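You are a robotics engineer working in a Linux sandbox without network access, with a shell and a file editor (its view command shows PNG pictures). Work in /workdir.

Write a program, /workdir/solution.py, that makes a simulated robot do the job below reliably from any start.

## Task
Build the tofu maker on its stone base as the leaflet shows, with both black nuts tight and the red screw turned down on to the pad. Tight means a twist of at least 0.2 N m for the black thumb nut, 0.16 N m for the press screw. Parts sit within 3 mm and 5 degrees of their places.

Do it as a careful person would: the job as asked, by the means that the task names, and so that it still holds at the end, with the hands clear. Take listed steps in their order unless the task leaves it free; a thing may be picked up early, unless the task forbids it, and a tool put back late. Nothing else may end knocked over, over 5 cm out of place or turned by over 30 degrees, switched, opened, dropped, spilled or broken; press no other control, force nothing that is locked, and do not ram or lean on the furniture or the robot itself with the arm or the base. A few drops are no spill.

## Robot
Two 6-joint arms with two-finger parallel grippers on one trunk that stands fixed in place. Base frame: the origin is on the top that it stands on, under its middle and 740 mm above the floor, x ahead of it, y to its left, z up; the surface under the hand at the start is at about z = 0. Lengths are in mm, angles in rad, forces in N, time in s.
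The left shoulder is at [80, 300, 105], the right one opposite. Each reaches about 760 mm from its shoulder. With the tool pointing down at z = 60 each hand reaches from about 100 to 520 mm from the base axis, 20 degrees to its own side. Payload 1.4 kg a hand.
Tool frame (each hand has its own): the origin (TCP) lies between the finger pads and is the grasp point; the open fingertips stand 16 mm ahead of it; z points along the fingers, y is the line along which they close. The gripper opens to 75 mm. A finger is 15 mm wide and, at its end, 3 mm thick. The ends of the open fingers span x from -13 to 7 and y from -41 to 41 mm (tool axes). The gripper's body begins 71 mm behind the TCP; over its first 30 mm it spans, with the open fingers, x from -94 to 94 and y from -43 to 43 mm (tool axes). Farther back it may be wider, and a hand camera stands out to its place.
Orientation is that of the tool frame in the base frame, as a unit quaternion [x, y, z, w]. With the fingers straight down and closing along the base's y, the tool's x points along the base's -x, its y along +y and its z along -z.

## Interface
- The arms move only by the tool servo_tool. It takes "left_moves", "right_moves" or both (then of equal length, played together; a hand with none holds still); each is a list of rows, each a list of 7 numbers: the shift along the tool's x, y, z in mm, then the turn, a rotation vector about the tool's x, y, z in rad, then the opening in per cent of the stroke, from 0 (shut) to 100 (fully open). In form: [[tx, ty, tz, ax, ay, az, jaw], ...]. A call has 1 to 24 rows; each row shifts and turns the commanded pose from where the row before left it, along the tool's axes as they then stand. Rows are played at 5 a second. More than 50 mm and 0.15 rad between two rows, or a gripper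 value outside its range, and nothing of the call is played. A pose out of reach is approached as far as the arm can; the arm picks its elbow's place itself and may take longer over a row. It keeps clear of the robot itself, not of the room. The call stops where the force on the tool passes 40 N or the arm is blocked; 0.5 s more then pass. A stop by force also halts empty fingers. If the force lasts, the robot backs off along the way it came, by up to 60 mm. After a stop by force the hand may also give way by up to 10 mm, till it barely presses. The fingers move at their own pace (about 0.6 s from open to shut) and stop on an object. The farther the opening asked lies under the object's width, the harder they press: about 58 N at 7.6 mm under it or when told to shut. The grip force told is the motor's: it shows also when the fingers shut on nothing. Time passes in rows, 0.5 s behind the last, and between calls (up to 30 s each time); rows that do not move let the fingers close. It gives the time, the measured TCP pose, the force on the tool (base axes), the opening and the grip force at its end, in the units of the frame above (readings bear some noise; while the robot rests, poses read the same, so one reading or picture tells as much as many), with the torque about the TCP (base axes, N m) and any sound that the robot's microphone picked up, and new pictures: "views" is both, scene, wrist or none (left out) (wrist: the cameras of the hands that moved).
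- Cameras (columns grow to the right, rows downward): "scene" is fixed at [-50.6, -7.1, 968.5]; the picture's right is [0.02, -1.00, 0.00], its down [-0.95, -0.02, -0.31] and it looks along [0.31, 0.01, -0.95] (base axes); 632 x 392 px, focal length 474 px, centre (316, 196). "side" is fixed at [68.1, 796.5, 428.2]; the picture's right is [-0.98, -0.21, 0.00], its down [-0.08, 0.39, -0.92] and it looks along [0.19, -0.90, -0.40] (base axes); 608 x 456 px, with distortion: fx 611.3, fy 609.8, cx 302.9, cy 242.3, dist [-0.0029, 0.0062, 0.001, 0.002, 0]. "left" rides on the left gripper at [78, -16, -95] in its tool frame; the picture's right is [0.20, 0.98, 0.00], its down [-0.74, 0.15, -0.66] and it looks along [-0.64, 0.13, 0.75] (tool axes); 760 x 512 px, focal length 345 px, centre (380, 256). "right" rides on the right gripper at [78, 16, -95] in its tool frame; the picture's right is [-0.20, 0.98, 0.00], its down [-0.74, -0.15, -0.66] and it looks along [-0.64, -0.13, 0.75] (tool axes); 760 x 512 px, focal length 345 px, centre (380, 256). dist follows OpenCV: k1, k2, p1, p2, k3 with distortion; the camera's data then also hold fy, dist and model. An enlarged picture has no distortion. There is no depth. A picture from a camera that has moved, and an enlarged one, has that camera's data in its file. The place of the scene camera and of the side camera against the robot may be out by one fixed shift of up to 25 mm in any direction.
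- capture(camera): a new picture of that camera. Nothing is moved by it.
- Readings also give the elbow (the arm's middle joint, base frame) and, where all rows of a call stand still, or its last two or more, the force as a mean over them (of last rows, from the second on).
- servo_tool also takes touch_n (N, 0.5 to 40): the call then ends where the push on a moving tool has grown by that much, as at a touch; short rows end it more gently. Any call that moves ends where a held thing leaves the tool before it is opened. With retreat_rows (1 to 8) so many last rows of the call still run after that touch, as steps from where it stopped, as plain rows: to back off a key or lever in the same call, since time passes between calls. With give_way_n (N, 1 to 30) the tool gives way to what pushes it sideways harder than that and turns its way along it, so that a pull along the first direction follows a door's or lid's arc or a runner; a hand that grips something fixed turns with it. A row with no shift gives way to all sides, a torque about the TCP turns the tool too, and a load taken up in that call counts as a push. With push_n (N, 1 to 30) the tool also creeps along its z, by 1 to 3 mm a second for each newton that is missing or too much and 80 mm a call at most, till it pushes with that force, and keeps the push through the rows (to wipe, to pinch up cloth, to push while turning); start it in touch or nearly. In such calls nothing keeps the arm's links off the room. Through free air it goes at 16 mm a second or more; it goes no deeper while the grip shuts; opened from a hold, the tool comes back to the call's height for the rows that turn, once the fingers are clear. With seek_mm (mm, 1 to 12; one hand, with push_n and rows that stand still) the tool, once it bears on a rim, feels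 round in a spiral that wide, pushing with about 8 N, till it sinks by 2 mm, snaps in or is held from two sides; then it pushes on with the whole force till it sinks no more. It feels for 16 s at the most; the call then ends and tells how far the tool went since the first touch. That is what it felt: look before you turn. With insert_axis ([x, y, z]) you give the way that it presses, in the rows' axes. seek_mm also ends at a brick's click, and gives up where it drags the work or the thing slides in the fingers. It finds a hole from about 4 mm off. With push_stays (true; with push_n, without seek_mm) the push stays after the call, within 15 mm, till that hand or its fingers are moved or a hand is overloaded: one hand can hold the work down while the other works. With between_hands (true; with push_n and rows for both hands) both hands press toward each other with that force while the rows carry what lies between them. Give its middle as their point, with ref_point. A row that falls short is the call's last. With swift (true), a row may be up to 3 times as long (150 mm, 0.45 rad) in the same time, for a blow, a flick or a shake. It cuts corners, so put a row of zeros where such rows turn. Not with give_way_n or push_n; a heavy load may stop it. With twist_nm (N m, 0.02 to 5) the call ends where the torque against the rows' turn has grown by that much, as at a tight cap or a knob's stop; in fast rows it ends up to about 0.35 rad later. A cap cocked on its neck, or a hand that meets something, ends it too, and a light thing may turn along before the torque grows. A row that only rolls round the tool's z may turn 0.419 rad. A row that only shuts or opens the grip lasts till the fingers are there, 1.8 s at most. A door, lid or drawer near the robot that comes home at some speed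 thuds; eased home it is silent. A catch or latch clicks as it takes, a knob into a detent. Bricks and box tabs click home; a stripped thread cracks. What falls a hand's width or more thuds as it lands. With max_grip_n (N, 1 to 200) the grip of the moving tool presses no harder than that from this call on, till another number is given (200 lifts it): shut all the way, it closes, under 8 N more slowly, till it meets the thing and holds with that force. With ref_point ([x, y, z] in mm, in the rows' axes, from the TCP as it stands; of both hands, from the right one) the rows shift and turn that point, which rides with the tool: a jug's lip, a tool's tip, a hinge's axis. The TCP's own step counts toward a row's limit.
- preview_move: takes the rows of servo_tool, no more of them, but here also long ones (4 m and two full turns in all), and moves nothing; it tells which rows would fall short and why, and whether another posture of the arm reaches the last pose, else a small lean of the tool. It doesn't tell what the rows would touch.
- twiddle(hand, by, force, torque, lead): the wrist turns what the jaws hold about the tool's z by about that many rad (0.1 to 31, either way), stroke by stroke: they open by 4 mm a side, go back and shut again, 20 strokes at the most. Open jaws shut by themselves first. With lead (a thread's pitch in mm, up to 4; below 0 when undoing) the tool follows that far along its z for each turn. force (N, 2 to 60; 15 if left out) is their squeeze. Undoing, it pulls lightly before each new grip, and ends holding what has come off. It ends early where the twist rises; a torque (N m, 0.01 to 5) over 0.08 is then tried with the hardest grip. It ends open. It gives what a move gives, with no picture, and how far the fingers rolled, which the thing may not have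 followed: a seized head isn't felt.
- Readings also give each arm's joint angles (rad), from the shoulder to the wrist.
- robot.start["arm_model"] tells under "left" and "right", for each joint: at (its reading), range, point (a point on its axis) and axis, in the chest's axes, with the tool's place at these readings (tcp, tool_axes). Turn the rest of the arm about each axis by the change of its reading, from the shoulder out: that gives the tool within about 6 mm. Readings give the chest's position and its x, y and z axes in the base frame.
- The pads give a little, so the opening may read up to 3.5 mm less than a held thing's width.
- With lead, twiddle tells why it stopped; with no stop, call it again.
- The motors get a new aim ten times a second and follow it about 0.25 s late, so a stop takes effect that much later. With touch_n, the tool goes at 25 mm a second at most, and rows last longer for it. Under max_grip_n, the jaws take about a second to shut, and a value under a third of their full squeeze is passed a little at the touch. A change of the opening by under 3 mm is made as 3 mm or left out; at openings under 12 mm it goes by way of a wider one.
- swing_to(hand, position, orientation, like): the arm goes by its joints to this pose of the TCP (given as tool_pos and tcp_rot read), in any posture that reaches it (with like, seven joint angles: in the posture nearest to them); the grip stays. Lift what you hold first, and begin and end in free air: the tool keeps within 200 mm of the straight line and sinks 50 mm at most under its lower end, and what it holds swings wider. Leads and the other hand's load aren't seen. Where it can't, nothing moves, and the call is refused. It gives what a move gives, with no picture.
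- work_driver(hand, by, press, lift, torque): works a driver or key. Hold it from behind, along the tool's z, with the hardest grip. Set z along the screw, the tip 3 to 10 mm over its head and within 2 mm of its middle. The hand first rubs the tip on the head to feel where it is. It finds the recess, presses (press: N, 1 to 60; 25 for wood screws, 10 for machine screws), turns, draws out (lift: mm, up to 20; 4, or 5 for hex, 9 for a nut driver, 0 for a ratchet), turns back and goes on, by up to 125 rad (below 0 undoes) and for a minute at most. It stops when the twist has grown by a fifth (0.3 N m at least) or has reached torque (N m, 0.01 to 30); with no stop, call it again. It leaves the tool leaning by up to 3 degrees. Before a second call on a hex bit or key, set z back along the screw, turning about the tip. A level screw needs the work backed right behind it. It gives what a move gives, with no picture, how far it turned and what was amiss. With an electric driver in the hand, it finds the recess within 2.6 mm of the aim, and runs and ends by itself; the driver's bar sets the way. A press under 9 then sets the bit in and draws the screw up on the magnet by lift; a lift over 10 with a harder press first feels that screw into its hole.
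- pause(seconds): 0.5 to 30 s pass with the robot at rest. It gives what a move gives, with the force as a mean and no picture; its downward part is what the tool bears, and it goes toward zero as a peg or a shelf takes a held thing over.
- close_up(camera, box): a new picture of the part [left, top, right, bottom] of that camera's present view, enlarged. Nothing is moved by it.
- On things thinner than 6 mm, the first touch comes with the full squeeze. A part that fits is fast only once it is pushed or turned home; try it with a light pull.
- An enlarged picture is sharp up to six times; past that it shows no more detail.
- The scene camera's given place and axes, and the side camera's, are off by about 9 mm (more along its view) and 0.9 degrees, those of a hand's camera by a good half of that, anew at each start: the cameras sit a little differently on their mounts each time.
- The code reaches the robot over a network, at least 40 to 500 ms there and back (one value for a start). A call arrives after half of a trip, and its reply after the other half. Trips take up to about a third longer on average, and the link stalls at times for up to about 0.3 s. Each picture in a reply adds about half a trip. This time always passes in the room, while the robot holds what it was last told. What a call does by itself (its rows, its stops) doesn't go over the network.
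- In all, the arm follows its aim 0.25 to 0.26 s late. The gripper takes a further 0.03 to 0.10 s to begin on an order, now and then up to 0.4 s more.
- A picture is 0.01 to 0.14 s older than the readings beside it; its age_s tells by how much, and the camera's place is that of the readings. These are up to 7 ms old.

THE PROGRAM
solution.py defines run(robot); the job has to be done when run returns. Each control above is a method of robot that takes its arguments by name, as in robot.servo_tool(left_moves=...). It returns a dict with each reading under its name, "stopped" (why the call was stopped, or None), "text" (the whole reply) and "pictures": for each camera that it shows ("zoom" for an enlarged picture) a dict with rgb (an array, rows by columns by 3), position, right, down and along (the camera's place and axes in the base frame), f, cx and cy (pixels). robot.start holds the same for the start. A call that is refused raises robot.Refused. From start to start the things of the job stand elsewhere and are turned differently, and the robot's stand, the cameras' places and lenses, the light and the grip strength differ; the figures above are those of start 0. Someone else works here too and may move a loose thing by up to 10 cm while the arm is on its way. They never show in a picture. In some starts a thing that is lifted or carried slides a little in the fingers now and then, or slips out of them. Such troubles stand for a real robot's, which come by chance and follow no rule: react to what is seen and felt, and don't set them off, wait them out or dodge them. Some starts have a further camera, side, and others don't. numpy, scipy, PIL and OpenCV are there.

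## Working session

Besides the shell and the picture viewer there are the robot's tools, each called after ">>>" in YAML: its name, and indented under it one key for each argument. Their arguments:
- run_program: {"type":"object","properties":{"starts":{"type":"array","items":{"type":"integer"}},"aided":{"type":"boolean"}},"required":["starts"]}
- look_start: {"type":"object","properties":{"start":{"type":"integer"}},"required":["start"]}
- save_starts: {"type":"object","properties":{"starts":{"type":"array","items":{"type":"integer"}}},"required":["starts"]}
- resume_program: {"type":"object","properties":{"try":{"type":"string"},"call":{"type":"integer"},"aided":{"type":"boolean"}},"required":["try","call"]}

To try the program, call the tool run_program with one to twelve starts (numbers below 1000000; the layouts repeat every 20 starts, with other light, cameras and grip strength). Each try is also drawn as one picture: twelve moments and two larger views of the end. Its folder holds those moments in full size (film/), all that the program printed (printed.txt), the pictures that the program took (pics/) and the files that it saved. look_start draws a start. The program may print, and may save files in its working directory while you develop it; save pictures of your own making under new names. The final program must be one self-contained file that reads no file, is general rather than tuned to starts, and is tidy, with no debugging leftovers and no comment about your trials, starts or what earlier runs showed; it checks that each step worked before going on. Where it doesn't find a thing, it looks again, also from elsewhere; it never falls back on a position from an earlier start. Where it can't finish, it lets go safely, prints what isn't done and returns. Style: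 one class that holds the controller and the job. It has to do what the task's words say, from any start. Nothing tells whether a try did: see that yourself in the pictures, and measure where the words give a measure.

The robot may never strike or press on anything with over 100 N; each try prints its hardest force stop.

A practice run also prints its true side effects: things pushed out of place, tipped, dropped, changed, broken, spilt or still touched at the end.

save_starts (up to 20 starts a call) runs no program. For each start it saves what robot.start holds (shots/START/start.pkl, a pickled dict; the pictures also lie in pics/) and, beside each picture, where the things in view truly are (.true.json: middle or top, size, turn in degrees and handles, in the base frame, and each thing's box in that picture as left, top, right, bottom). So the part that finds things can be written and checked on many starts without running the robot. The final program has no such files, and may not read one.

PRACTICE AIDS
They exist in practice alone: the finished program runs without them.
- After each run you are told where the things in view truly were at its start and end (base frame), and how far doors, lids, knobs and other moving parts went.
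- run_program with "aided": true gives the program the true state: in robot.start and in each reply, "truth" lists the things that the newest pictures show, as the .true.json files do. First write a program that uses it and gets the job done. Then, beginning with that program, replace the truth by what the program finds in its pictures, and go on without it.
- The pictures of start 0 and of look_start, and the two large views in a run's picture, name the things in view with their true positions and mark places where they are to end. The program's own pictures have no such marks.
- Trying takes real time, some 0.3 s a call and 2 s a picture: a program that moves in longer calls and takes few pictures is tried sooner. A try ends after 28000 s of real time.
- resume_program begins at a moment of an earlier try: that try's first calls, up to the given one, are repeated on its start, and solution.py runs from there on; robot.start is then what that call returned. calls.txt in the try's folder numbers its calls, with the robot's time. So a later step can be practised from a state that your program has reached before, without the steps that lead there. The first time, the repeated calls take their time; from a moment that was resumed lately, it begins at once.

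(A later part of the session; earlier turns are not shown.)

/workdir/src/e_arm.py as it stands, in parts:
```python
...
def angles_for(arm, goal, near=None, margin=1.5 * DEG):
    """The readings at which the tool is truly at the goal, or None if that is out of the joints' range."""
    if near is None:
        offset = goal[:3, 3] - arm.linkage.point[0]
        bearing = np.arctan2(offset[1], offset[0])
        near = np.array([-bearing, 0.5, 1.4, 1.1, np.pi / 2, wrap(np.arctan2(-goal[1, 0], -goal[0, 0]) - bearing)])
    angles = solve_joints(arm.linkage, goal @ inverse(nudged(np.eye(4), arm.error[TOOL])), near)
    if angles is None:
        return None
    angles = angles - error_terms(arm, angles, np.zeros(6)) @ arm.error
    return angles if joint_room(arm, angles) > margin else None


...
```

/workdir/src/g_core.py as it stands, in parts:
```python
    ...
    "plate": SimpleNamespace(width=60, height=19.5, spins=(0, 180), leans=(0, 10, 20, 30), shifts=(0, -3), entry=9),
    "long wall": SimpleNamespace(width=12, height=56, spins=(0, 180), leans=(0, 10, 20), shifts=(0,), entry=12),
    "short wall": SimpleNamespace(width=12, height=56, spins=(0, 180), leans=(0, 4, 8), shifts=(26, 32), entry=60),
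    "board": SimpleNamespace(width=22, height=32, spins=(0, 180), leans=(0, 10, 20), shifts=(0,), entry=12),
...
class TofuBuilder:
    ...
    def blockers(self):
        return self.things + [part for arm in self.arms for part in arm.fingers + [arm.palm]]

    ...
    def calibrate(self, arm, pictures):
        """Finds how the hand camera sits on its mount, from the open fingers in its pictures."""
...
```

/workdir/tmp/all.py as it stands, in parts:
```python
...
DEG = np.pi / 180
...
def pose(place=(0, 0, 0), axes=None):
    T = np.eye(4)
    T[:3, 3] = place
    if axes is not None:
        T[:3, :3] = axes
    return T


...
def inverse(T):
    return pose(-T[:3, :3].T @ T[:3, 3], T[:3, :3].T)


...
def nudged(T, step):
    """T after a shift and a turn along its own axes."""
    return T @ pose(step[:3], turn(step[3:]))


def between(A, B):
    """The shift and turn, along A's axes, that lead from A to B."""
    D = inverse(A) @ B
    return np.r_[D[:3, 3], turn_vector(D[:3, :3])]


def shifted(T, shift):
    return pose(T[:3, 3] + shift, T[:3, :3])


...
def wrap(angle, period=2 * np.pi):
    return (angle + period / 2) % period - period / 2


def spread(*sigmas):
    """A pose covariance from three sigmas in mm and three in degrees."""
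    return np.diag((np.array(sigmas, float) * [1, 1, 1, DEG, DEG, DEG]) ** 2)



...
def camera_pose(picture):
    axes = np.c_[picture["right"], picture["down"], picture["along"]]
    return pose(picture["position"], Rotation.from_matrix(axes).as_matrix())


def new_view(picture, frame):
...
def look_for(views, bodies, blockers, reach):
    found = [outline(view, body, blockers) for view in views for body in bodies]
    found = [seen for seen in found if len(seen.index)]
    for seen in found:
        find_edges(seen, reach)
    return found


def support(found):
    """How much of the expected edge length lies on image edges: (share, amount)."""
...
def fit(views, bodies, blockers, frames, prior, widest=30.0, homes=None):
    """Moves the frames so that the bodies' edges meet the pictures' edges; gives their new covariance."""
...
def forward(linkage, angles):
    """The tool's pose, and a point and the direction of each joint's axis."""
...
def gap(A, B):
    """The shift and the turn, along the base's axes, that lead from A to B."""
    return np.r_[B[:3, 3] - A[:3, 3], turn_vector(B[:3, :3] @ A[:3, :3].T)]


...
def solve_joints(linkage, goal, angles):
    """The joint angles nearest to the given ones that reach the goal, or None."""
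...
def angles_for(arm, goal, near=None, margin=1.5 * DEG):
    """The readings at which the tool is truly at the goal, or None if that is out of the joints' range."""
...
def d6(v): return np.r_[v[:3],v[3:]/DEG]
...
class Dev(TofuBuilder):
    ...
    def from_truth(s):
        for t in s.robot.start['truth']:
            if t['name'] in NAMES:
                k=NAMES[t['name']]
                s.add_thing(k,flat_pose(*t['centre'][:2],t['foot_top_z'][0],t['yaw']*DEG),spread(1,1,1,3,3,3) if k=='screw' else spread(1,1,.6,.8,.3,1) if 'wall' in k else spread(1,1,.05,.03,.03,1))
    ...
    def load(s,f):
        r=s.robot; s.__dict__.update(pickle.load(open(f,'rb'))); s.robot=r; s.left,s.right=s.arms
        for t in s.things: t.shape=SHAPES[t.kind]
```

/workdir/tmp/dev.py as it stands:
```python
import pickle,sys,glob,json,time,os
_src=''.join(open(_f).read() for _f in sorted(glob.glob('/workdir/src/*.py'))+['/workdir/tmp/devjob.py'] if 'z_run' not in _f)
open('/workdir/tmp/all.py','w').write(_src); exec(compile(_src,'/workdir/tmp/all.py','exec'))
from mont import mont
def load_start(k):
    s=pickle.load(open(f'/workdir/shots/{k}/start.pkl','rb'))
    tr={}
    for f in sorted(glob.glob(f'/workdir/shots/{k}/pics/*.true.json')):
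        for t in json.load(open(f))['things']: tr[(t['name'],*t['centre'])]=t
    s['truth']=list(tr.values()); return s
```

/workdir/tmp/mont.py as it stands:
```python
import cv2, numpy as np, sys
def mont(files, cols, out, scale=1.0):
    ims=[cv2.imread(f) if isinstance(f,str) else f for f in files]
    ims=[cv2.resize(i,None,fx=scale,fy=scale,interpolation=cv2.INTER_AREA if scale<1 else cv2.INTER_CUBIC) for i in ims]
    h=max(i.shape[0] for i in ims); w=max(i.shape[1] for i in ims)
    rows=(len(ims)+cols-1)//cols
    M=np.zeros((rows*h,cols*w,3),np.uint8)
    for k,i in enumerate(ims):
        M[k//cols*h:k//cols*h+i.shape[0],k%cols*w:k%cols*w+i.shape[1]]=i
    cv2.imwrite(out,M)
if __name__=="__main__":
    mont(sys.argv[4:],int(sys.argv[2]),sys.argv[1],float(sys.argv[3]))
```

```bash
cd /workdir/runs/010_start1 && sed 's/  */ /g; s/long wall/LW/g; s/short wall/SW/g' log.txt | sed -n '12,125p' | cut -c1-170
```

```text
#5 left at [259.78 -74.25 222.18] miss [-0.45 -1.99 -2.04 -0.04 -0.08 0.15] F [-2. 4.8 -4.7] 
 #6 t=17.9 seen plate:0.89 LW:0.68 SW:0.73 LW:0.69 SW:0.52 pad:0.79 nut:0.49
#6 left at [262.76 -76.71 62.9 ] miss [-3.93 0.3 1.16 0.3 0.1 -0.12] F [ 2.7 -4.7 1.6] 
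 #7 t=20.1 seen plate:0.86 LW:0.79 SW:0.62 SW:0.63 pad:0.74
#7 left at [261.5 -75.63 38.24] miss [-1.24 -0.31 6.09 -0.8 -0.1 -0.04] F [ 2.7 -4.9 0. ] 
 #8 t=21.4 seen plate:0.87 LW:0.72 SW:0.59 SW:0.69 pad:0.76
#8 left at [257.98 -73.48 40.2 ] miss [ 1.6 -2.82 4.26 -1.04 -0.55 -0.02] F [ 1.9 -3.1 -0.2] 
 #9 t=22.8 seen plate:0.89 LW:0.81 SW:0.58 SW:0.62 pad:0.76 nut:0.46
#9 left at [260.23 -75.97 45.15] miss [-1.24 -0.43 -0.55 -0.02 -0.09 0.12] F [-0.6 -1.4 -2.4] 
 #10 t=25.0 seen plate:0.83 LW:0.71 SW:0.70 SW:0.68 pad:0.75
#10 left at [258.83 -76.8 21.79] miss [ 1.38 0.48 -1.9 0.23 0.05 0.05] F [ 1.9 -0.7 1.4] 
 #11 t=26.4 seen plate:0.84 LW:0.85 SW:0.70 SW:0.69 pad:0.76
#11 left at [258.81 -75.67 21.66] miss [ 1.1 -0.46 -2.21 0.07 -0.03 0.12] F [-0.6 2.1 -0.1] 
 #12 t=27.8 seen plate:0.83 LW:0.88 SW:0.73 SW:0.75 pad:0.74
#12 left at [260.78 -78.94 19.76] miss [-1.32 2.09 -0.07 0.47 0.12 0.08] F [-1.1 1.6 0.5] 
 #13 t=29.2 seen plate:0.85 LW:0.93 SW:0.69 SW:0.74 pad:0.77
#13 left at [260.5 -76.3 20.18] miss [-0.39 -0.31 -0.98 -0.06 0.05 0. ] F [ 2.3 -5.9 0.4] 
 #15 t=33.0 seen plate:0.86 LW:0.51 SW:0.60 SW:0.38 pad:0.78 nut:0.47
#15 left at [257.3 -74.94 50.27] miss [ 1.18 0.91 3. 0.14 -0.18 0.37] F [ 1.9 -0.5 -2. ] 
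#16 left at [252.76 -74.44 217.22] miss [ 3.3 -0.76 1.27 -0.46 -0.47 0.25] F [ 2.7 -4.7 2. ] 
#17 left at [330.05 132.8 219.6 ] miss [ 1.44 -0.76 -1.34 -0.02 0.18 -0.02] F [ 3.1 -2.4 2.7] 
 #18 t=42.3 seen base:0.79 plate:0.89 SW:0.61 SW:0.89 board:0.88 beam:0.98 nut:0.86
#18 left at [331.84 132.14 68.51] miss [-1.31 -1.26 -0.6 0.19 0.36 -0.23] F [-0.5 -0.9 2. ] 
 #19 t=43.8 seen base:0.76 plate:0.90 SW:0.50 board:0.90 beam:0.98 nut:0.88
#19 left at [331.94 132.6 61.39] miss [ 0.18 -0.53 0.57 -0.05 -0.23 -0.25] F [0.5 1.8 0.6] 
 #20 t=46.3 seen base:0.73 plate:0.90 SW:0.39 board:0.94 beam:0.98 nut:0.94
#20 left at [332.73 131.27 52.32] miss [-0.45 0.53 -0.64 -0.15 -0.35 0.26] F [-0.3 0. 0.8] 
 lower 0 [ 0.56 -0.54 1.91 0.07 0.26 -0.29] [-0.3 0. 0.8]
 #21 t=48.3 seen base:0.75 plate:0.92 SW:0.34 board:0.86 beam:0.98 nut:0.95
#21 left at [332.67 131.48 50.34] miss [-0.82 0.27 -3.69 0.12 0.04 0.07] F [ 3.1 -1.7 2.1] 
 lower 0 [ 0.64 -0.58 -0.13 -0.18 -0.02 0.11] [ 3.1 -1.7 2.1]
#22 left at [332.71 131.51 50.5 ] miss [-0.01 0.02 -0.14 -0.04 0.05 -0. ] F [ 4.7 -2.9 1.9] 
 #24 t=53.5 seen base:0.78 plate:0.94 LW:0.72 SW:0.79 SW:0.93 board:0.82 beam:0.98 nut:0.85 nut:0.74
#24 left at [333.1 131.05 86.57] miss [-0.94 0.13 -1.36 0.25 0.48 0. ] F [ 1. -0.2 -1.4] 
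SET plate True [ 0.63 -0.67 -0.38 -0.31 0.06 0.13]
DUMP plate call 24
ferry [230. 0.] 90.0 -6.492101676358448
#25 left at [333.36 130.8 220.89] miss [-0.72 0.07 -0.76 0.43 0.54 -0.1 ] F [ 0.1 1.1 -1.5] 
#26 left at [289.11 371.11 221.13] miss [ 0.6 -0.77 -1.14 -0.26 0.23 0.15] F [ 2.8 -0.6 2.4] 
 #27 t=65.0 seen LW:0.81 SW:0.79 LW:0.80 SW:0.86 nut:0.74 nut:0.83
#27 right at [ 322.32 -275.74 115.13] miss [ 0.5 -0.66 0.74 -0.17 0.26 -0.26] F [ 0. -1. 1.7] 
 #28 t=67.2 seen LW:0.81 SW:0.77 LW:0.61 SW:0.82 nut:0.81
#28 right at [ 323.52 -278.54 90.55] miss [-1.77 1.41 0.27 0.06 -0.27 0.11] F [-0.2 1. 2. ] 
 #29 t=68.7 seen LW:0.75 SW:0.77 LW:0.65 SW:0.79 nut:0.82
#29 right at [ 320.83 -275.95 88.95] miss [-0.18 -1.3 1.31 -0.08 -0.39 -0.1 ] F [ 2.3 -0.4 0.1] 
 #30 t=70.7 seen LW:0.78 SW:0.76 LW:0.60 SW:0.75 nut:0.78
#30 right at [ 321.21 -278.17 66.46] miss [-0.03 0.89 -0.05 0.21 -0.2 0.01] F [-0.5 0.4 1.8] 
 #32 t=74.7 seen LW:0.82 SW:0.78 LW:0.73 SW:0.85 nut:0.53 nut:0.82
#32 right at [ 316.85 -276.64 98.14] miss [ 2.56 -1.45 2.23 -0.26 -0.35 -0.15] F [ 1. -0.4 -2.7] 
#33 right at [ 315.42 -274.12 248.24] miss [ 1.14 -1.69 0.36 -0.07 -0.45 0.09] F [-1.2 0.3 -3.8] 
#34 right at [227.39 -0.19 249.58] miss [ 2.23 -0.6 -0.5 -0.26 0.04 -0.18] F [-1.2 -2.5 -5.2] 
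 #35 t=84.6 seen base:0.25! plate:0.11! LW:0.41 pad:0.07! beam:0.28! nut:0.00!
#35 right at [230.41 0.96 82.95] miss [-0.48 -1.18 -1.29 -0.49 -0.24 0.07] F [-1.5 2.1 2.1] 
 #36 t=87.2 seen base:0.25! plate:0.11! LW:0.43 pad:0.08! beam:0.28!
#36 right at [228.78 1.21 81.68] miss [ 0.82 -1.46 -20.84 -1.48 0.81 0.32] F [ 1.3 0.9 14.2] 
 #37 t=89.7 seen base:0.25! plate:0.13! LW:0.46 pad:0.06! beam:0.28! nut:0.01!
#37 right at [228.59 0.9 80.72] miss [ 1.08 -0.68 -19.55 -2.01 0.79 0.26] F [-1. 0.4 19.6] 
 #38 t=92.3 seen base:0.25! plate:0.13! LW:0.47 pad:0.07! beam:0.27! nut:0.00!
#38 right at [228.87 0.7 80.47] miss [ 0.84 -0.39 -19.05 -2.07 0.82 0.31] F [-4.7 -2.4 18.8] 
 #39 t=94.9 seen base:0.26! plate:0.12! LW:0.47 pad:0.07! beam:0.28! nut:0.00!
#39 right at [229.53 0.54 80.84] miss [ 0.22 -0.2 -19.13 -1.89 0.82 0.41] F [-2.4 -3.2 18.5] 
 #40 t=97.4 seen base:0.25! plate:0.13! LW:0.48 board:0.00! pad:0.08! beam:0.27! nut:0.02!
#40 right at [229.02 0.96 80.64] miss [ 0.76 -0.6 -18.68 -2.02 0.59 0.18] F [-2.7 -2.2 18.4] 
 #41 t=101.6 seen base:0.24! plate:0.12! LW:0.48 board:0.08! pad:0.09! beam:0.27!
#41 right at [228.52 0.8 80.24] miss [ 1.28 -0.41 -26.17 -2.56 1.09 0.19] F [-1.5 -2.6 24.2] 
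 #42 t=105.8 seen base:0.25! plate:0.21! LW:0.47 board:0.05! pad:0.08! beam:0.26!
#42 right at [229.12 0.94 79.78] miss [ 0.87 -0.42 -25.93 -2.39 1.01 0.15] F [-4.7 -4.5 22.1] 
 #43 t=109.6 seen base:0.26! plate:0.21! LW:0.48 board:0.09! pad:0.09! beam:0.27! nut:0.02!
#43 right at [228.92 0.67 79.76] miss [ 1.21 -0.02 -25.76 -2.44 1.14 0.19] F [-3.2 -3. 22.5] 
 #44 t=113.4 seen base:0.26! plate:0.24! LW:0.52 board:0.08! pad:0.09! beam:0.26!
#44 right at [229.27 0.79 79.75] miss [ 0.91 0.03 -25.5 -2.55 0.63 0.36] F [-3.2 -2.2 23.7] 
#45 right at [229.14 0.06 81.61] miss [ 0.03 0.55 -1.83 -1.18 0.73 -0.08] F [ 0.3 2.8 11.4] 
 #47 t=118.6 seen base:0.29! plate:0.11! LW:0.80 pad:0.05! beam:0.25! nut:0.02!
#47 right at [228.7 -1.23 98.48] miss [-0.46 -0.32 8.25 0.49 -0.12 -0.29] F [-0.4 -0.1 -2. ] 
hold LW -11.06214849213364 [ 0. 0. 56.] 0.0
#48 right at [228.36 1.57 210.98] miss [-0.36 -2.48 8.82 0.45 -0.29 -0.53] F [-1.6 -3.9 -4.5] 
#49 right at [ 294.38 -373.5 218.34] miss [-4.47 3.43 1.45 0.21 0.11 0.21] F [1.3 0.8 2.4] 
#50 left at [231.07 -0.45 222.4 ] miss [-0.78 1.59 -1.98 -0.24 -0.04 0.07] F [-0.8 2.6 -1.7] 
 #51 t=132.4 seen base:0.71 plate:0.86 LW:0.15! SW:0.74 LW:0.26! SW:0.77 pad:0.76 beam:0.98 nut:0.84 nut:0.83
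#51 left at [230.12 2.55 118.19] miss [ 0.09 -0.78 -3.5 0.18 0.24 -0.26] F [-0.3 -1.8 2.1] 
 #52 t=135.3 seen base:0.69 LW:0.12! SW:0.81 LW:0.24! SW:0.41 pad:0.78 beam:0.98 nut:0.81 nut:0.78
#52 left at [230. 1.13 91.58] miss [ 0.51 0.16 -0.75 0.24 0.15 -0.05] F [ 0. -0.5 0.4] 
 #53 t=138.0 seen base:0.66 LW:0.21! SW:0.56 LW:0.00! SW:0.36 pad:0.79 nut:0.80 nut:0.78
#53 left at [229.9 2.3 77.34] miss [ 0.71 -0.87 -11.02 -0.07 -0. 0.29] F [ 1. -5.4 10.3] 
 #54 t=140.2 seen base:0.65 LW:0.14! SW:0.57 SW:0.36 pad:0.78 nut:0.83 nut:0.77
#54 left at [233.82 2.2 76.82] miss [ -2.8 -0.97 -10.25 0.25 1.1 0.11] F [ 1.3 -4.4 11.9] 
 #55 t=142.3 seen base:0.65 LW:0.17! SW:0.50 LW:0.00! SW:0.28! pad:0.75 beam:0.97 nut:0.85 nut:0.79
#55 left at [240.21 2.24 75.33] miss [-9.55 -0.81 -9.38 0.98 3.58 -0.31] F [ 2.6 -0.4 11.6] 
 #56 t=144.7 seen base:0.66 LW:0.18! SW:0.54 LW:0.00! SW:0.30! pad:0.75 nut:0.82 nut:0.79
#56 left at [236.48 2.06 76.5 ] miss [ -6.5 -0.55 -11.02 0.29 2.3 -0.05] F [-0.7 3.2 9.4] 
 #57 t=146.9 seen base:0.62 LW:0.17! SW:0.51 LW:0.00! SW:0.31! pad:0.77 nut:0.83 nut:0.80
#57 left at [235.29 1.97 76.44] miss [ -4.9 -0.87 -10.32 0.16 2.11 -0.03] F [ 2.1 -0.7 14.6] 
 #59 t=151.4 seen base:0.60 LW:0.31! pad:0.75 nut:0.80 nut:0.78
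#59 left at [208.35 1.53 74.84] miss [ 3.34 -0.2 14.15 -0.4 -1.69 -0.12] F [-1.2 1.2 -1.5] 
#60 left at [206.2 -3.65 236. ] miss [ 2.73 6.2 11.51 -0.66 -1.73 0.42] F [-1.7 4.8 -5.1] 
#61 left at [370.61 118.2 242.27] miss [-1.89 9.09 5.36 1.75 -0.65 -0.01] F [-1.6 0.4 -0.1] 
 #62 t=160.1 seen base:0.72 plate:0.96 LW:0.55 pad:0.83 beam:0.97
#62 left at [364.67 123.32 93.57] miss [ 4.19 3.02 5.15 1.18 -1.49 0.03] F [-0.1 -1. 2.2] 
 #63 t=161.6 seen base:0.75 plate:0.95 LW:0.47 board:0.81 pad:0.85 beam:0.96
#63 left at [367.43 130.03 90.31] miss [ 0.57 -2.16 -0.19 -0.03 -0.58 -0.1 ] F [-2.7 1.8 -1.4] 
 #64 t=163.0 seen base:0.75 plate:0.96 LW:0.07! board:0.95 pad:0.86 beam:0.97
#64 left at [366.05 127.26 84.48] miss [ 1.02 0.57 5.5 -0.19 -0.61 -0.01] F [ 2.8 -1.4 0.6] 
 #65 t=164.8 seen base:0.73 plate:0.96 LW:0.52 board:0.94 pad:0.87 beam:0.97
#65 left at [366.99 126.68 90.42] miss [ 0.8 1.1 -0.35 0.22 -0.02 0.32] F [-0.7 -0.7 -1.9] 
 #66 t=166.1 seen base:0.78 plate:0.96 LW:0.06! pad:0.86 beam:0.96
#66 left at [369.46 127.47 90.69] miss [-1.92 0.79 -0.72 0.01 0.37 -0.06] F [ 2.5 -1. 0.5] 
 #67 t=167.7 seen base:0.74 plate:0.96 LW:0.04! board:0.78 pad:0.87 beam:0.97
#67 left at [363.46 125.27 87.83] miss [ 4.36 2.92 2.1 0.86 -1.24 0.29] F [ 3.2 -2. 0.5] 
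 #68 t=170.4 seen base:0.77 plate:0.95 LW:0.05! pad:0.88 beam:0.97
#68 left at [367.4 127.81 76.46] miss [ 0.2 0.49 1.39 0.17 -0.35 -0.06] F [-0.1 -0.9 1.1] 
 lower 0 [-0.52 -0.47 1.55 -0.16 0.36 0.06] [-0.1 -0.9 1.1]
 #69 t=172.7 seen base:0.77 plate:0.95 LW:0.17! pad:0.85 beam:0.97
#69 left at [368.8 128.37 71.03] miss [-1.23 -0.13 -0.2 0. 0.28 -0.21] F [ 2.3 -1. 0.6] 
 lower 0 [ 1.31 0.26 -3.87 -0.01 -0.25 0.24] [ 2.3 -1. 0.6]
```

```bash
cd /workdir/runs/010_start1 && python3 ../../tmp/mont.py ../../tmp/a.png 2 1 o0030.jpg o0032.jpg o0035.jpg o0036.jpg o0047.jpg o0051.jpg
```

```text
(no output)
```

View /workdir/tmp/a.png

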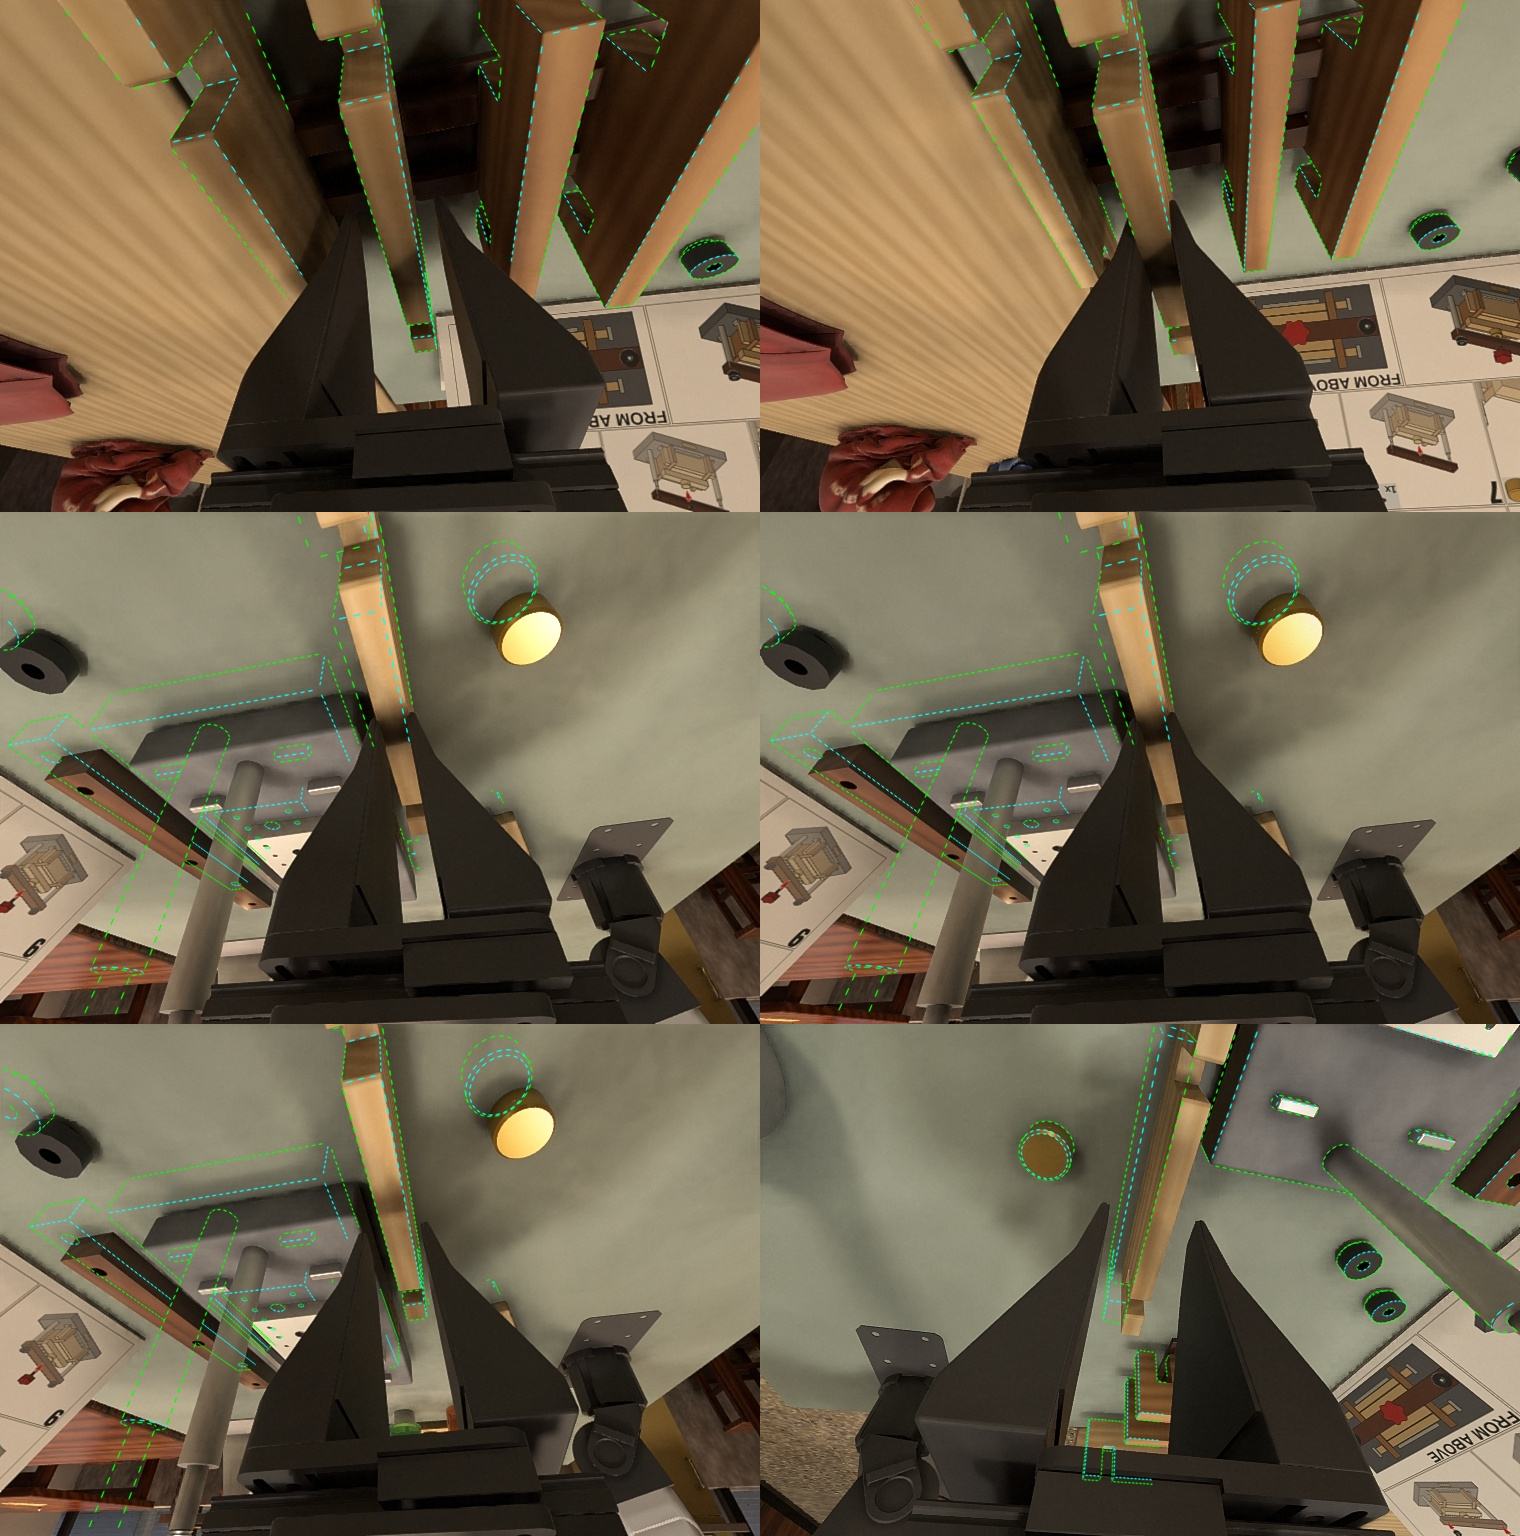

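```bash
cd /workdir/runs/010_start1 && ls pics | grep -v json | head -30 | tr '\n' ' '; cat pics/$(ls pics | grep right.json | sed -n 3p); head -5 calls.txt; df -h /workdir | tail -1; du -sh .; head -11 log.txt | cut -c1-200
cat > ../../tmp/x.py <<'EOF'
from dev import *
st=load_start(1); s=Dev(SimpleNamespace(start=st,Refused=Exception)); s.from_truth(); L,R=s.arms
M0=R.camera.local.copy(); s.calibrate(R,[st['pictures']['right']])
rng=np.random.default_rng(0)
out=[]
for f in sorted(glob.glob('/workdir/runs/010_start1/pics/*_right.png'))[:12]:
    p=json.load(open(f[:-3]+'json')); p['rgb']=cv2.imread(f)[...,::-1]
    T=camera_pose(p)@inverse(M0); v=new_view(p,R.camera)
    for k,fi in zip((1,-1),R.fingers): fi.local=pose(Y*k*8)
    bod=[t for t in s.things if t.kind not in('plate',)]; best=(0,None)
    for k in range(12):
        R.tool.local=nudged(T,rng.normal(size=6)*[5,5,5,.04,.04,.06]*(k>0)); fit([v],bod,s.blockers(),[R.tool],spread(8,8,8,3,3,3))
        sp=support(look_for([v],bod,s.blockers(),3))
        if sp[1]>best[0]: best=(sp[1],R.tool.local,sp[0])
    q=solve_joints(R.linkage,T,angles_for(R,T,None,-1)); qt=solve_joints(R.linkage,best[1],q)
    print(f[-14:],T[:3,3],d6(gap(T,best[1])),round(best[2],2),'dq',(qt-q)/DEG,'q',(q/DEG).round())
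EOF
cd ../../tmp; python3 x.py | sed 's/  */ /g'
```

```text
000_left.png 000_right.png 000_scene.png 000_side.png 001_right.png 005_left.png 008_left.png 009_left.png 010_left.png 012_left.png 013_left.png 014_left.png 015_left.png 017_left.png 019_left.png 024_left.png 025_left.png 026_left.png 028_left.png 032_left.png 036_right.png 038_right.png 039_right.png 040_right.png 043_right.png 047_right.png 049_right.png 050_right.png 052_right.png 053_right.png {"position": [226.7, -261.1, 188.9], "right": [0.1422, 0.9889, 0.0432], "down": [0.5514, -0.1152, 0.8262], "along": [0.8221, -0.0937, -0.5616], "f": 345.0, "cx": 380.0, "cy": 256.0, "age_s": 0.037}1 3.5 s servo_tool
2 6.2 s servo_tool
3 8.3 s servo_tool
4 10.8 s servo_tool
5 15.7 s servo_tool
/dev/vda        252G  2.4G   79G   3% /
54M	.
mount 0.7921343561316609 [ 64.14 -16.45 -86.78]
mount 0.7899934868994224 [ 76.84  10.12 -95.12]
  #0 t=0.0 seen base:0.76 beam:0.96 screw:0.75 stand:0.91
  #0 t=0.0 seen long wall:0.82 short wall:0.80 long wall:0.76 short wall:0.83 nut:0.74
  #1 t=3.5 seen base:0.80 plate:0.92 long wall:0.84 short wall:0.81 long wall:0.76 short wall:0.82 beam:0.91 nut:0.82
#1 right at [ 219.3  -264.86  186.44] miss [ 1.09  2.2  -0.9   0.21 -0.21  0.78] F [ 0.4 -0.8  2. ] 
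#2 right at [ 291.37 -368.58  221.53] miss [-0.93 -0.85 -0.32  0.    0.24 -0.47] F [-0.8  0.9 -1.2] 
#3 left at [398.42 295.13 218.78] miss [-0.11 -0.6   1.2   0.02 -0.07  0.34] F [ 0.3 -0.7 -0.7] 
  #4 t=10.8 seen base:0.77 plate:0.93 long wall:0.65 short wall:0.83 short wall:0.91 beam:0.97 nut:0.91 nut:0.16! screw:0.74 stand:0.79
#4 left at [257.07 158.6  219.65] miss [ 2.04  0.96 -0.67  0.07  0.13 -0.06] F [ 2.2 -1.2  2. ] 
hold plate -11.475079005260888 [-3.   0.  19.5] 0.0
/000_right.png [ 398.3 -295.4 124.8] [ 1.17 0.12 1.57 -0.2 5.5 -4.59] 0.7 dq [-0.53 6.08 -8.22 7.61 -0.05 4.05] q [ 1. 25. 74. 81. 90. -0.]
/001_right.png [ 223.24 -261.8 193.07] [-1.37 -4.31 -7.77 0.06 5.77 -4.46] 0.74 dq [-2.56 4.06 -0.95 2.54 -0.63 2.27] q [ 15. -32. 112. 76. 92. 0.]
/036_right.png [ 327.78 -273.43 118.46] [-0.52 -2.66 -3.91 0.48 5.64 -4.81] 0.72 dq [-1.31 5.04 -4.11 4.71 -0.25 3.64] q [ 6. -5. 110. 60. 91. 3.]
/038_right.png [ 328.51 -277.69 93.7 ] [-0.66 -1.03 -3.61 0.38 5.72 -4.62] 0.7 dq [-0.87 5.22 -4.38 4.92 -0.06 3.84] q [ 5. -4. 115. 54. 91. 2.]
/039_right.png [ 325.87 -272.7 93.34] [-0.79 -3.29 -4.99 0.25 5.79 -4.9 ] 0.68 dq [-1.32 5.24 -4.04 4.61 -0.04 3.67] q [ 6. -5. 116. 54. 91. 3.]
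/040_right.png [ 325.57 -277.02 70.36] [-0.72 -1.11 -4.44 0.59 5.7 -4.58] 0.66 dq [-1.02 5.27 -4.26 4.7 -0.29 3.71] q [ 5. -4. 121. 49. 91. 3.]
/043_right.png [ 321.97 -273.41 102.47] [-14.83 16.77 18.25 -13.44 5.11 -5.71] 0.3 dq [11.47 5.59 -8.67 13.15 14.91 14.97] q [ 6. -6. 114. 57. 91. 3.]Traceback (most recent call last):
  File "/workdir/tmp/x.py", line 15, in <module>
    q=solve_joints(R.linkage,T,angles_for(R,T,None,-1)); qt=solve_joints(R.linkage,best[1],q)
  File "/workdir/tmp/all.py", line 604, in solve_joints
    T, points, axes = forward(linkage, angles)
                      ~~~~~~~^^^^^^^^^^^^^^^^^
  File "/workdir/tmp/all.py", line 583, in forward
    for point, axis, change in zip(linkage.point, linkage.axis, angles - linkage.at):
                                                                ~~~~~~~^~~~~~~~~~~~
TypeError: unsupported operand type(s) for -: 'NoneType' and 'float'
```

```bash
cd /workdir/tmp && cat > x.py <<'EOF'
from dev import *
st=load_start(1); s=Dev(SimpleNamespace(start=st,Refused=Exception)); s.from_truth(); L,R=s.arms
M0=R.camera.local.copy(); s.calibrate(R,[st['pictures']['right']])
rng=np.random.default_rng(0)
fs=sorted(glob.glob('/workdir/runs/010_start1/pics/*_right.png'))
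for f in [fs[i] for i in (0,1,2,5,7,8,16)]:
    p=json.load(open(f[:-3]+'json')); p['rgb']=cv2.imread(f)[...,::-1]
    T=camera_pose(p)@inverse(M0); v=new_view(p,R.camera)
    for k,fi in zip((1,-1),R.fingers): fi.local=pose(Y*k*8)
    bod=[t for t in s.things if t.kind not in('plate',)]; best=(0,None)
    for k in range(40):
        R.tool.local=nudged(T,rng.normal(size=6)*[5,5,5,.06,.06,.06]*(k>0)); fit([v],bod,s.blockers(),[R.tool],spread(8,8,8,3,3,3))
        sp=support(look_for([v],bod,s.blockers(),3))
        if sp[1]>best[0]: best=(sp[1],R.tool.local,sp[0])
    q=solve_joints(R.linkage,T,angles_for(R,T,None,-1)); qt=solve_joints(R.linkage,best[1],q)
    print(f[-14:],T[:3,3],'world',d6(gap(T,best[1])),'tool',d6(between(T,best[1])),round(best[2],2),'dq',(qt-q)/DEG,'q',(q/DEG).round())
EOF
python3 x.py | sed 's/  */ /g'
```

```text
/000_right.png [ 398.3 -295.4 124.8] world [ 1.18 0.12 1.57 -0.19 5.51 -4.59] tool [-1.17 0.11 -1.57 0.09 5.47 4.63] 0.7 dq [-0.54 6.09 -8.23 7.62 -0.06 4.05] q [ 1. 25. 74. 81. 90. -0.]
/001_right.png [ 223.24 -261.8 193.07] world [-1.38 -4.31 -7.77 0.06 5.77 -4.46] tool [ 5.31 -3.68 6.26 0.42 5.68 4.54] 0.74 dq [-2.56 4.06 -0.95 2.54 -0.62 2.27] q [ 15. -32. 112. 76. 92. 0.]
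/036_right.png [ 327.78 -273.43 118.46] world [-0.52 -2.67 -3.92 0.49 5.64 -4.81] tool [ 1.66 -2.59 3.64 0.46 5.66 4.79] 0.72 dq [-1.31 5.04 -4.11 4.71 -0.26 3.63] q [ 6. -5. 110. 60. 91. 3.]
/040_right.png [ 325.57 -277.02 70.36] world [-0.72 -1.11 -4.45 0.59 5.7 -4.58] tool [ 1.91 -1.03 4.1 0.37 5.72 4.58] 0.66 dq [-1.02 5.27 -4.26 4.7 -0.29 3.71] q [ 5. -4. 121. 49. 91. 3.]Traceback (most recent call last):
  File "/workdir/tmp/x.py", line 15, in <module>
    q=solve_joints(R.linkage,T,angles_for(R,T,None,-1)); qt=solve_joints(R.linkage,best[1],q)
  File "/workdir/tmp/all.py", line 604, in solve_joints
    T, points, axes = forward(linkage, angles)
                      ~~~~~~~^^^^^^^^^^^^^^^^^
  File "/workdir/tmp/all.py", line 583, in forward
    for point, axis, change in zip(linkage.point, linkage.axis, angles - linkage.at):
                                                                ~~~~~~~^~~~~~~~~~~~
TypeError: unsupported operand type(s) for -: 'NoneType' and 'float'
```

```bash
cd /workdir/tmp && python3 - <<'EOF'
p='/workdir/src/e_arm.py'; s=open(p).read()
s=s.replace('''        near = np.array([-bearing, 0.5, 1.4, 1.1, np.pi / 2, wrap(np.arctan2(-goal[1, 0], -goal[0, 0]) - bearing)])
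''','''        twist = wrap(np.arctan2(-goal[1, 0], -goal[0, 0]) - bearing)
        senses = np.sign(arm.linkage.axis[[0, 5], 2])
        near = np.array([bearing * senses[0], 0.4, 1.5, 1.0, np.pi / 2, twist * senses[1]])
''')
open(p,'w').write(s)
EOF
python3 x.py | sed 's/  */ /g' | tail -3
```

```text
/047_right.png [238.98 5.84 83.89] world [ 6.06 -25.79 -8.61 -5.86 3.41 -4.11] tool [27.52 -3.84 1.96 -2.72 5.84 4.63] 0.77 dq [-3.04 2.46 -1.36 5.59 0.24 1.05] q [ 61. 14. 98. 54. 85. -33.]
/049_right.png [235.64 6.99 83.33] world [ 8.21 -27.08 -8.24 -5.76 3.35 -4.38] tool [28.9 -5.66 1.23 -2.59 5.82 4.8 ] 0.77 dq [-3.46 2.31 -1.32 5.6 0.14 0.92] q [ 62. 13. 99. 53. 86. -32.]
/061_right.png [237.85 5.38 81.94] world [ 6.68 -25.88 -7.53 -5.68 3.4 -4.12] tool [27.42 -4.36 -0.29 -2.49 5.79 4.6 ] 0.77 dq [-3.16 2.25 -1.59 5.87 0.19 0.95] q [ 61. 10. 103. 50. 85. -32.]
```

```bash
cd /workdir/tmp && cat >> x.py <<'EOF'
    OUT=globals().setdefault('OUT',[]); OUT.append((q,T,best[1]))
from scipy.optimize import least_squares
def res(x):
    r=[]
    for q,T,Tt in OUT:
        F=shifted(nudged(forward(R.linkage,q+x[:6]*DEG)[0],np.r_[-1.5,0,-2,0,0,0]),x[6:9]); r.append(d6(gap(F,Tt))*[1,1,1,4,4,4])
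    return np.r_[np.concatenate(r),x[:6]*.1]
o=least_squares(res,np.zeros(9)); print(o.x); print(o.fun[:-6].reshape(-1,6)/[1,1,1,4,4,4])
q0=R.angles; print('unshifted error at start',d6(gap(forward(R.linkage,q0)[0],forward(R.linkage,q0+o.x[:6]*DEG)[0])))
# start-pose errors over many starts
for k in range(0,20):
  st=load_start(k); s=Dev(SimpleNamespace(start=st,Refused=Exception)); s.from_truth()
  for a in s.arms:
    s.calibrate(a,[st['pictures'][a.hand]]); T=a.tool.local; v=new_view(st['pictures'][a.hand],a.camera); best=(0,None,0)
    for j in range(14):
        a.tool.local=nudged(T,rng.normal(size=6)*[2,2,2,.05,.05,.06]*(j>0)); fit([v],s.things,s.blockers(),[a.tool],spread(4,4,4,3,3,3))
        sp=support(look_for([v],s.things,s.blockers(),3))
        if sp[1]>best[0]: best=(sp[1],a.tool.local,sp[0])
    print(k,a.hand,np.round(d6(gap(T,best[1])),1) if best[0] else None,round(best[2],2),end=' | '); a.tool.local=T
  print()
EOF
python3 x.py | sed 's/  */ /g' | tail -29
```

```text
[ 0.3 -0.04 0.49 5.55 0.28 4.81 23.82 -3.89 -5.1 ]
[[ 0.46 -0.16 0.68 0.42 -0.53 -0.11]
 [-1.52 2.07 1.45 0.15 -0.27 -0.16]
 [ 0.29 -0.18 1.74 0.38 -0.29 -0.36]
 [ 0.46 1.11 1.23 0.4 -0.23 -0.13]
 [-0.7 -0.6 -2.85 -0.54 -0.21 0.39]
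 [ 1.12 -1.66 -2.01 -0.49 -0.24 0.1 ]
 [-0.09 -0.58 -0.23 -0.49 -0.46 0.34]]
unshifted error at start [-24.8 4.27 4.17 -0.64 6.02 -4.49]
0 left [ 1.6 -1.4 1.1 1.2 1.7 1.4] 0.73 | 0 right [ 1.3 0.6 0.5 -1.2 -0.3 -0.1] 0.74 | 
1 left [ 1.7 0.5 0.8 -0.3 -0.5 -1.2] 0.77 | 1 right [ 1.2 0.1 1.6 -0.2 5.5 -4.6] 0.7 | 
2 left [ 1. -0.8 1.1 2.3 -4.5 -0.6] 0.71 | 2 right [-1.4 4.5 0.8 0.8 4.5 -0.7] 0.44 | 
3 left [-0.1 0.1 2.6 2.6 6.2 0.6] 0.74 | 3 right [-0.1 1.4 1.4 -1.3 -4.8 2.2] 0.8 | 
4 left [ 0.8 -0.5 1.1 0.1 -2.1 1.4] 0.83 | 4 right [ 0.2 -1.8 4.9 -1.5 1.1 1.5] 0.79 | 
5 left [ 1.9 -0.1 1.3 0.2 1.6 -0.9] 0.79 | 5 right [ 1.1 1.1 0.6 -0.9 -3.2 1.4] 0.8 | 
6 left [ 1.3 -0.4 1.4 1.3 0.2 2. ] 0.76 | 6 right [-1.4 -1.2 6.5 -1.4 -0.6 -0. ] 0.89 | 
7 left [ 1.4 -0.1 0.8 -1.1 -2.6 1.9] 0.75 | 7 right [ 2. 0.5 0.8 -0.9 2.9 0.1] 0.66 | 
8 left [ 1. 0.7 1.1 -1. -1.1 -3.3] 0.72 | 8 right [ 2.1 0.6 0.4 -1.1 -3.1 -0.6] 0.83 | 
9 left [ 1.5 0.2 1.1 -0.3 1. -0.2] 0.71 | 9 right [ 1.4 -2.4 5. 0. -3.4 3.6] 0.81 | 
10 left [ 1.1 -0.9 1. -0.1 -0.5 -0.9] 0.74 | 10 right [ 1.4 0.2 0.8 -0.4 1. 1.2] 0.7 | 
11 left [ 1.6 -0.2 1.1 -1.9 1.5 -4.5] 0.76 | 11 right [ 1.3 0.8 1.7 0.9 1.4 -0.6] 0.75 | 
12 left [ 0.3 -0.9 2. 0.5 0.5 -0. ] 0.68 | 12 right [ 0.1 0.1 2.7 -2.5 -4.1 0. ] 0.67 | 
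13 left [ 1.4 0.4 1.2 0.2 -1.2 -4.2] 0.68 | 13 right [ 2.3 0.7 1.8 -0.1 1.9 -0.2] 0.69 | 
14 left [ 1.1 -0.4 1.2 -1.9 2.7 3.9] 0.86 | 14 right [ 2.3 -1.4 -0.2 0. -2.5 2.2] 0.77 | 
15 left [ 1.1 -0.5 1.6 1.2 -1.5 0.9] 0.7 | 15 right [ 0.9 0.3 0.7 -1.4 -2.5 0.9] 0.9 | 
16 left [ 1.9 0.7 3.3 1.5 2.2 -0.7] 0.74 | 16 right [ 4. 2.3 -4.3 1.4 1.5 -0.9] 0.68 | 
17 left [ 1.3 0.3 1.2 0.7 1.2 -1.5] 0.66 | 17 right [ 1.7 1.2 1.1 3.7 3.3 -0.6] 0.73 | 
18 left [ 1.2 -1.2 2. 0.1 3.9 4.4] 0.66 | 18 right [ 1.3 0.3 2.9 0.4 -0.1 -4.5] 0.7 | 
19 left [ 1.2 -0.4 0.6 2.8 0.7 -1.5] 0.73 | 19 right None 0 | 
```

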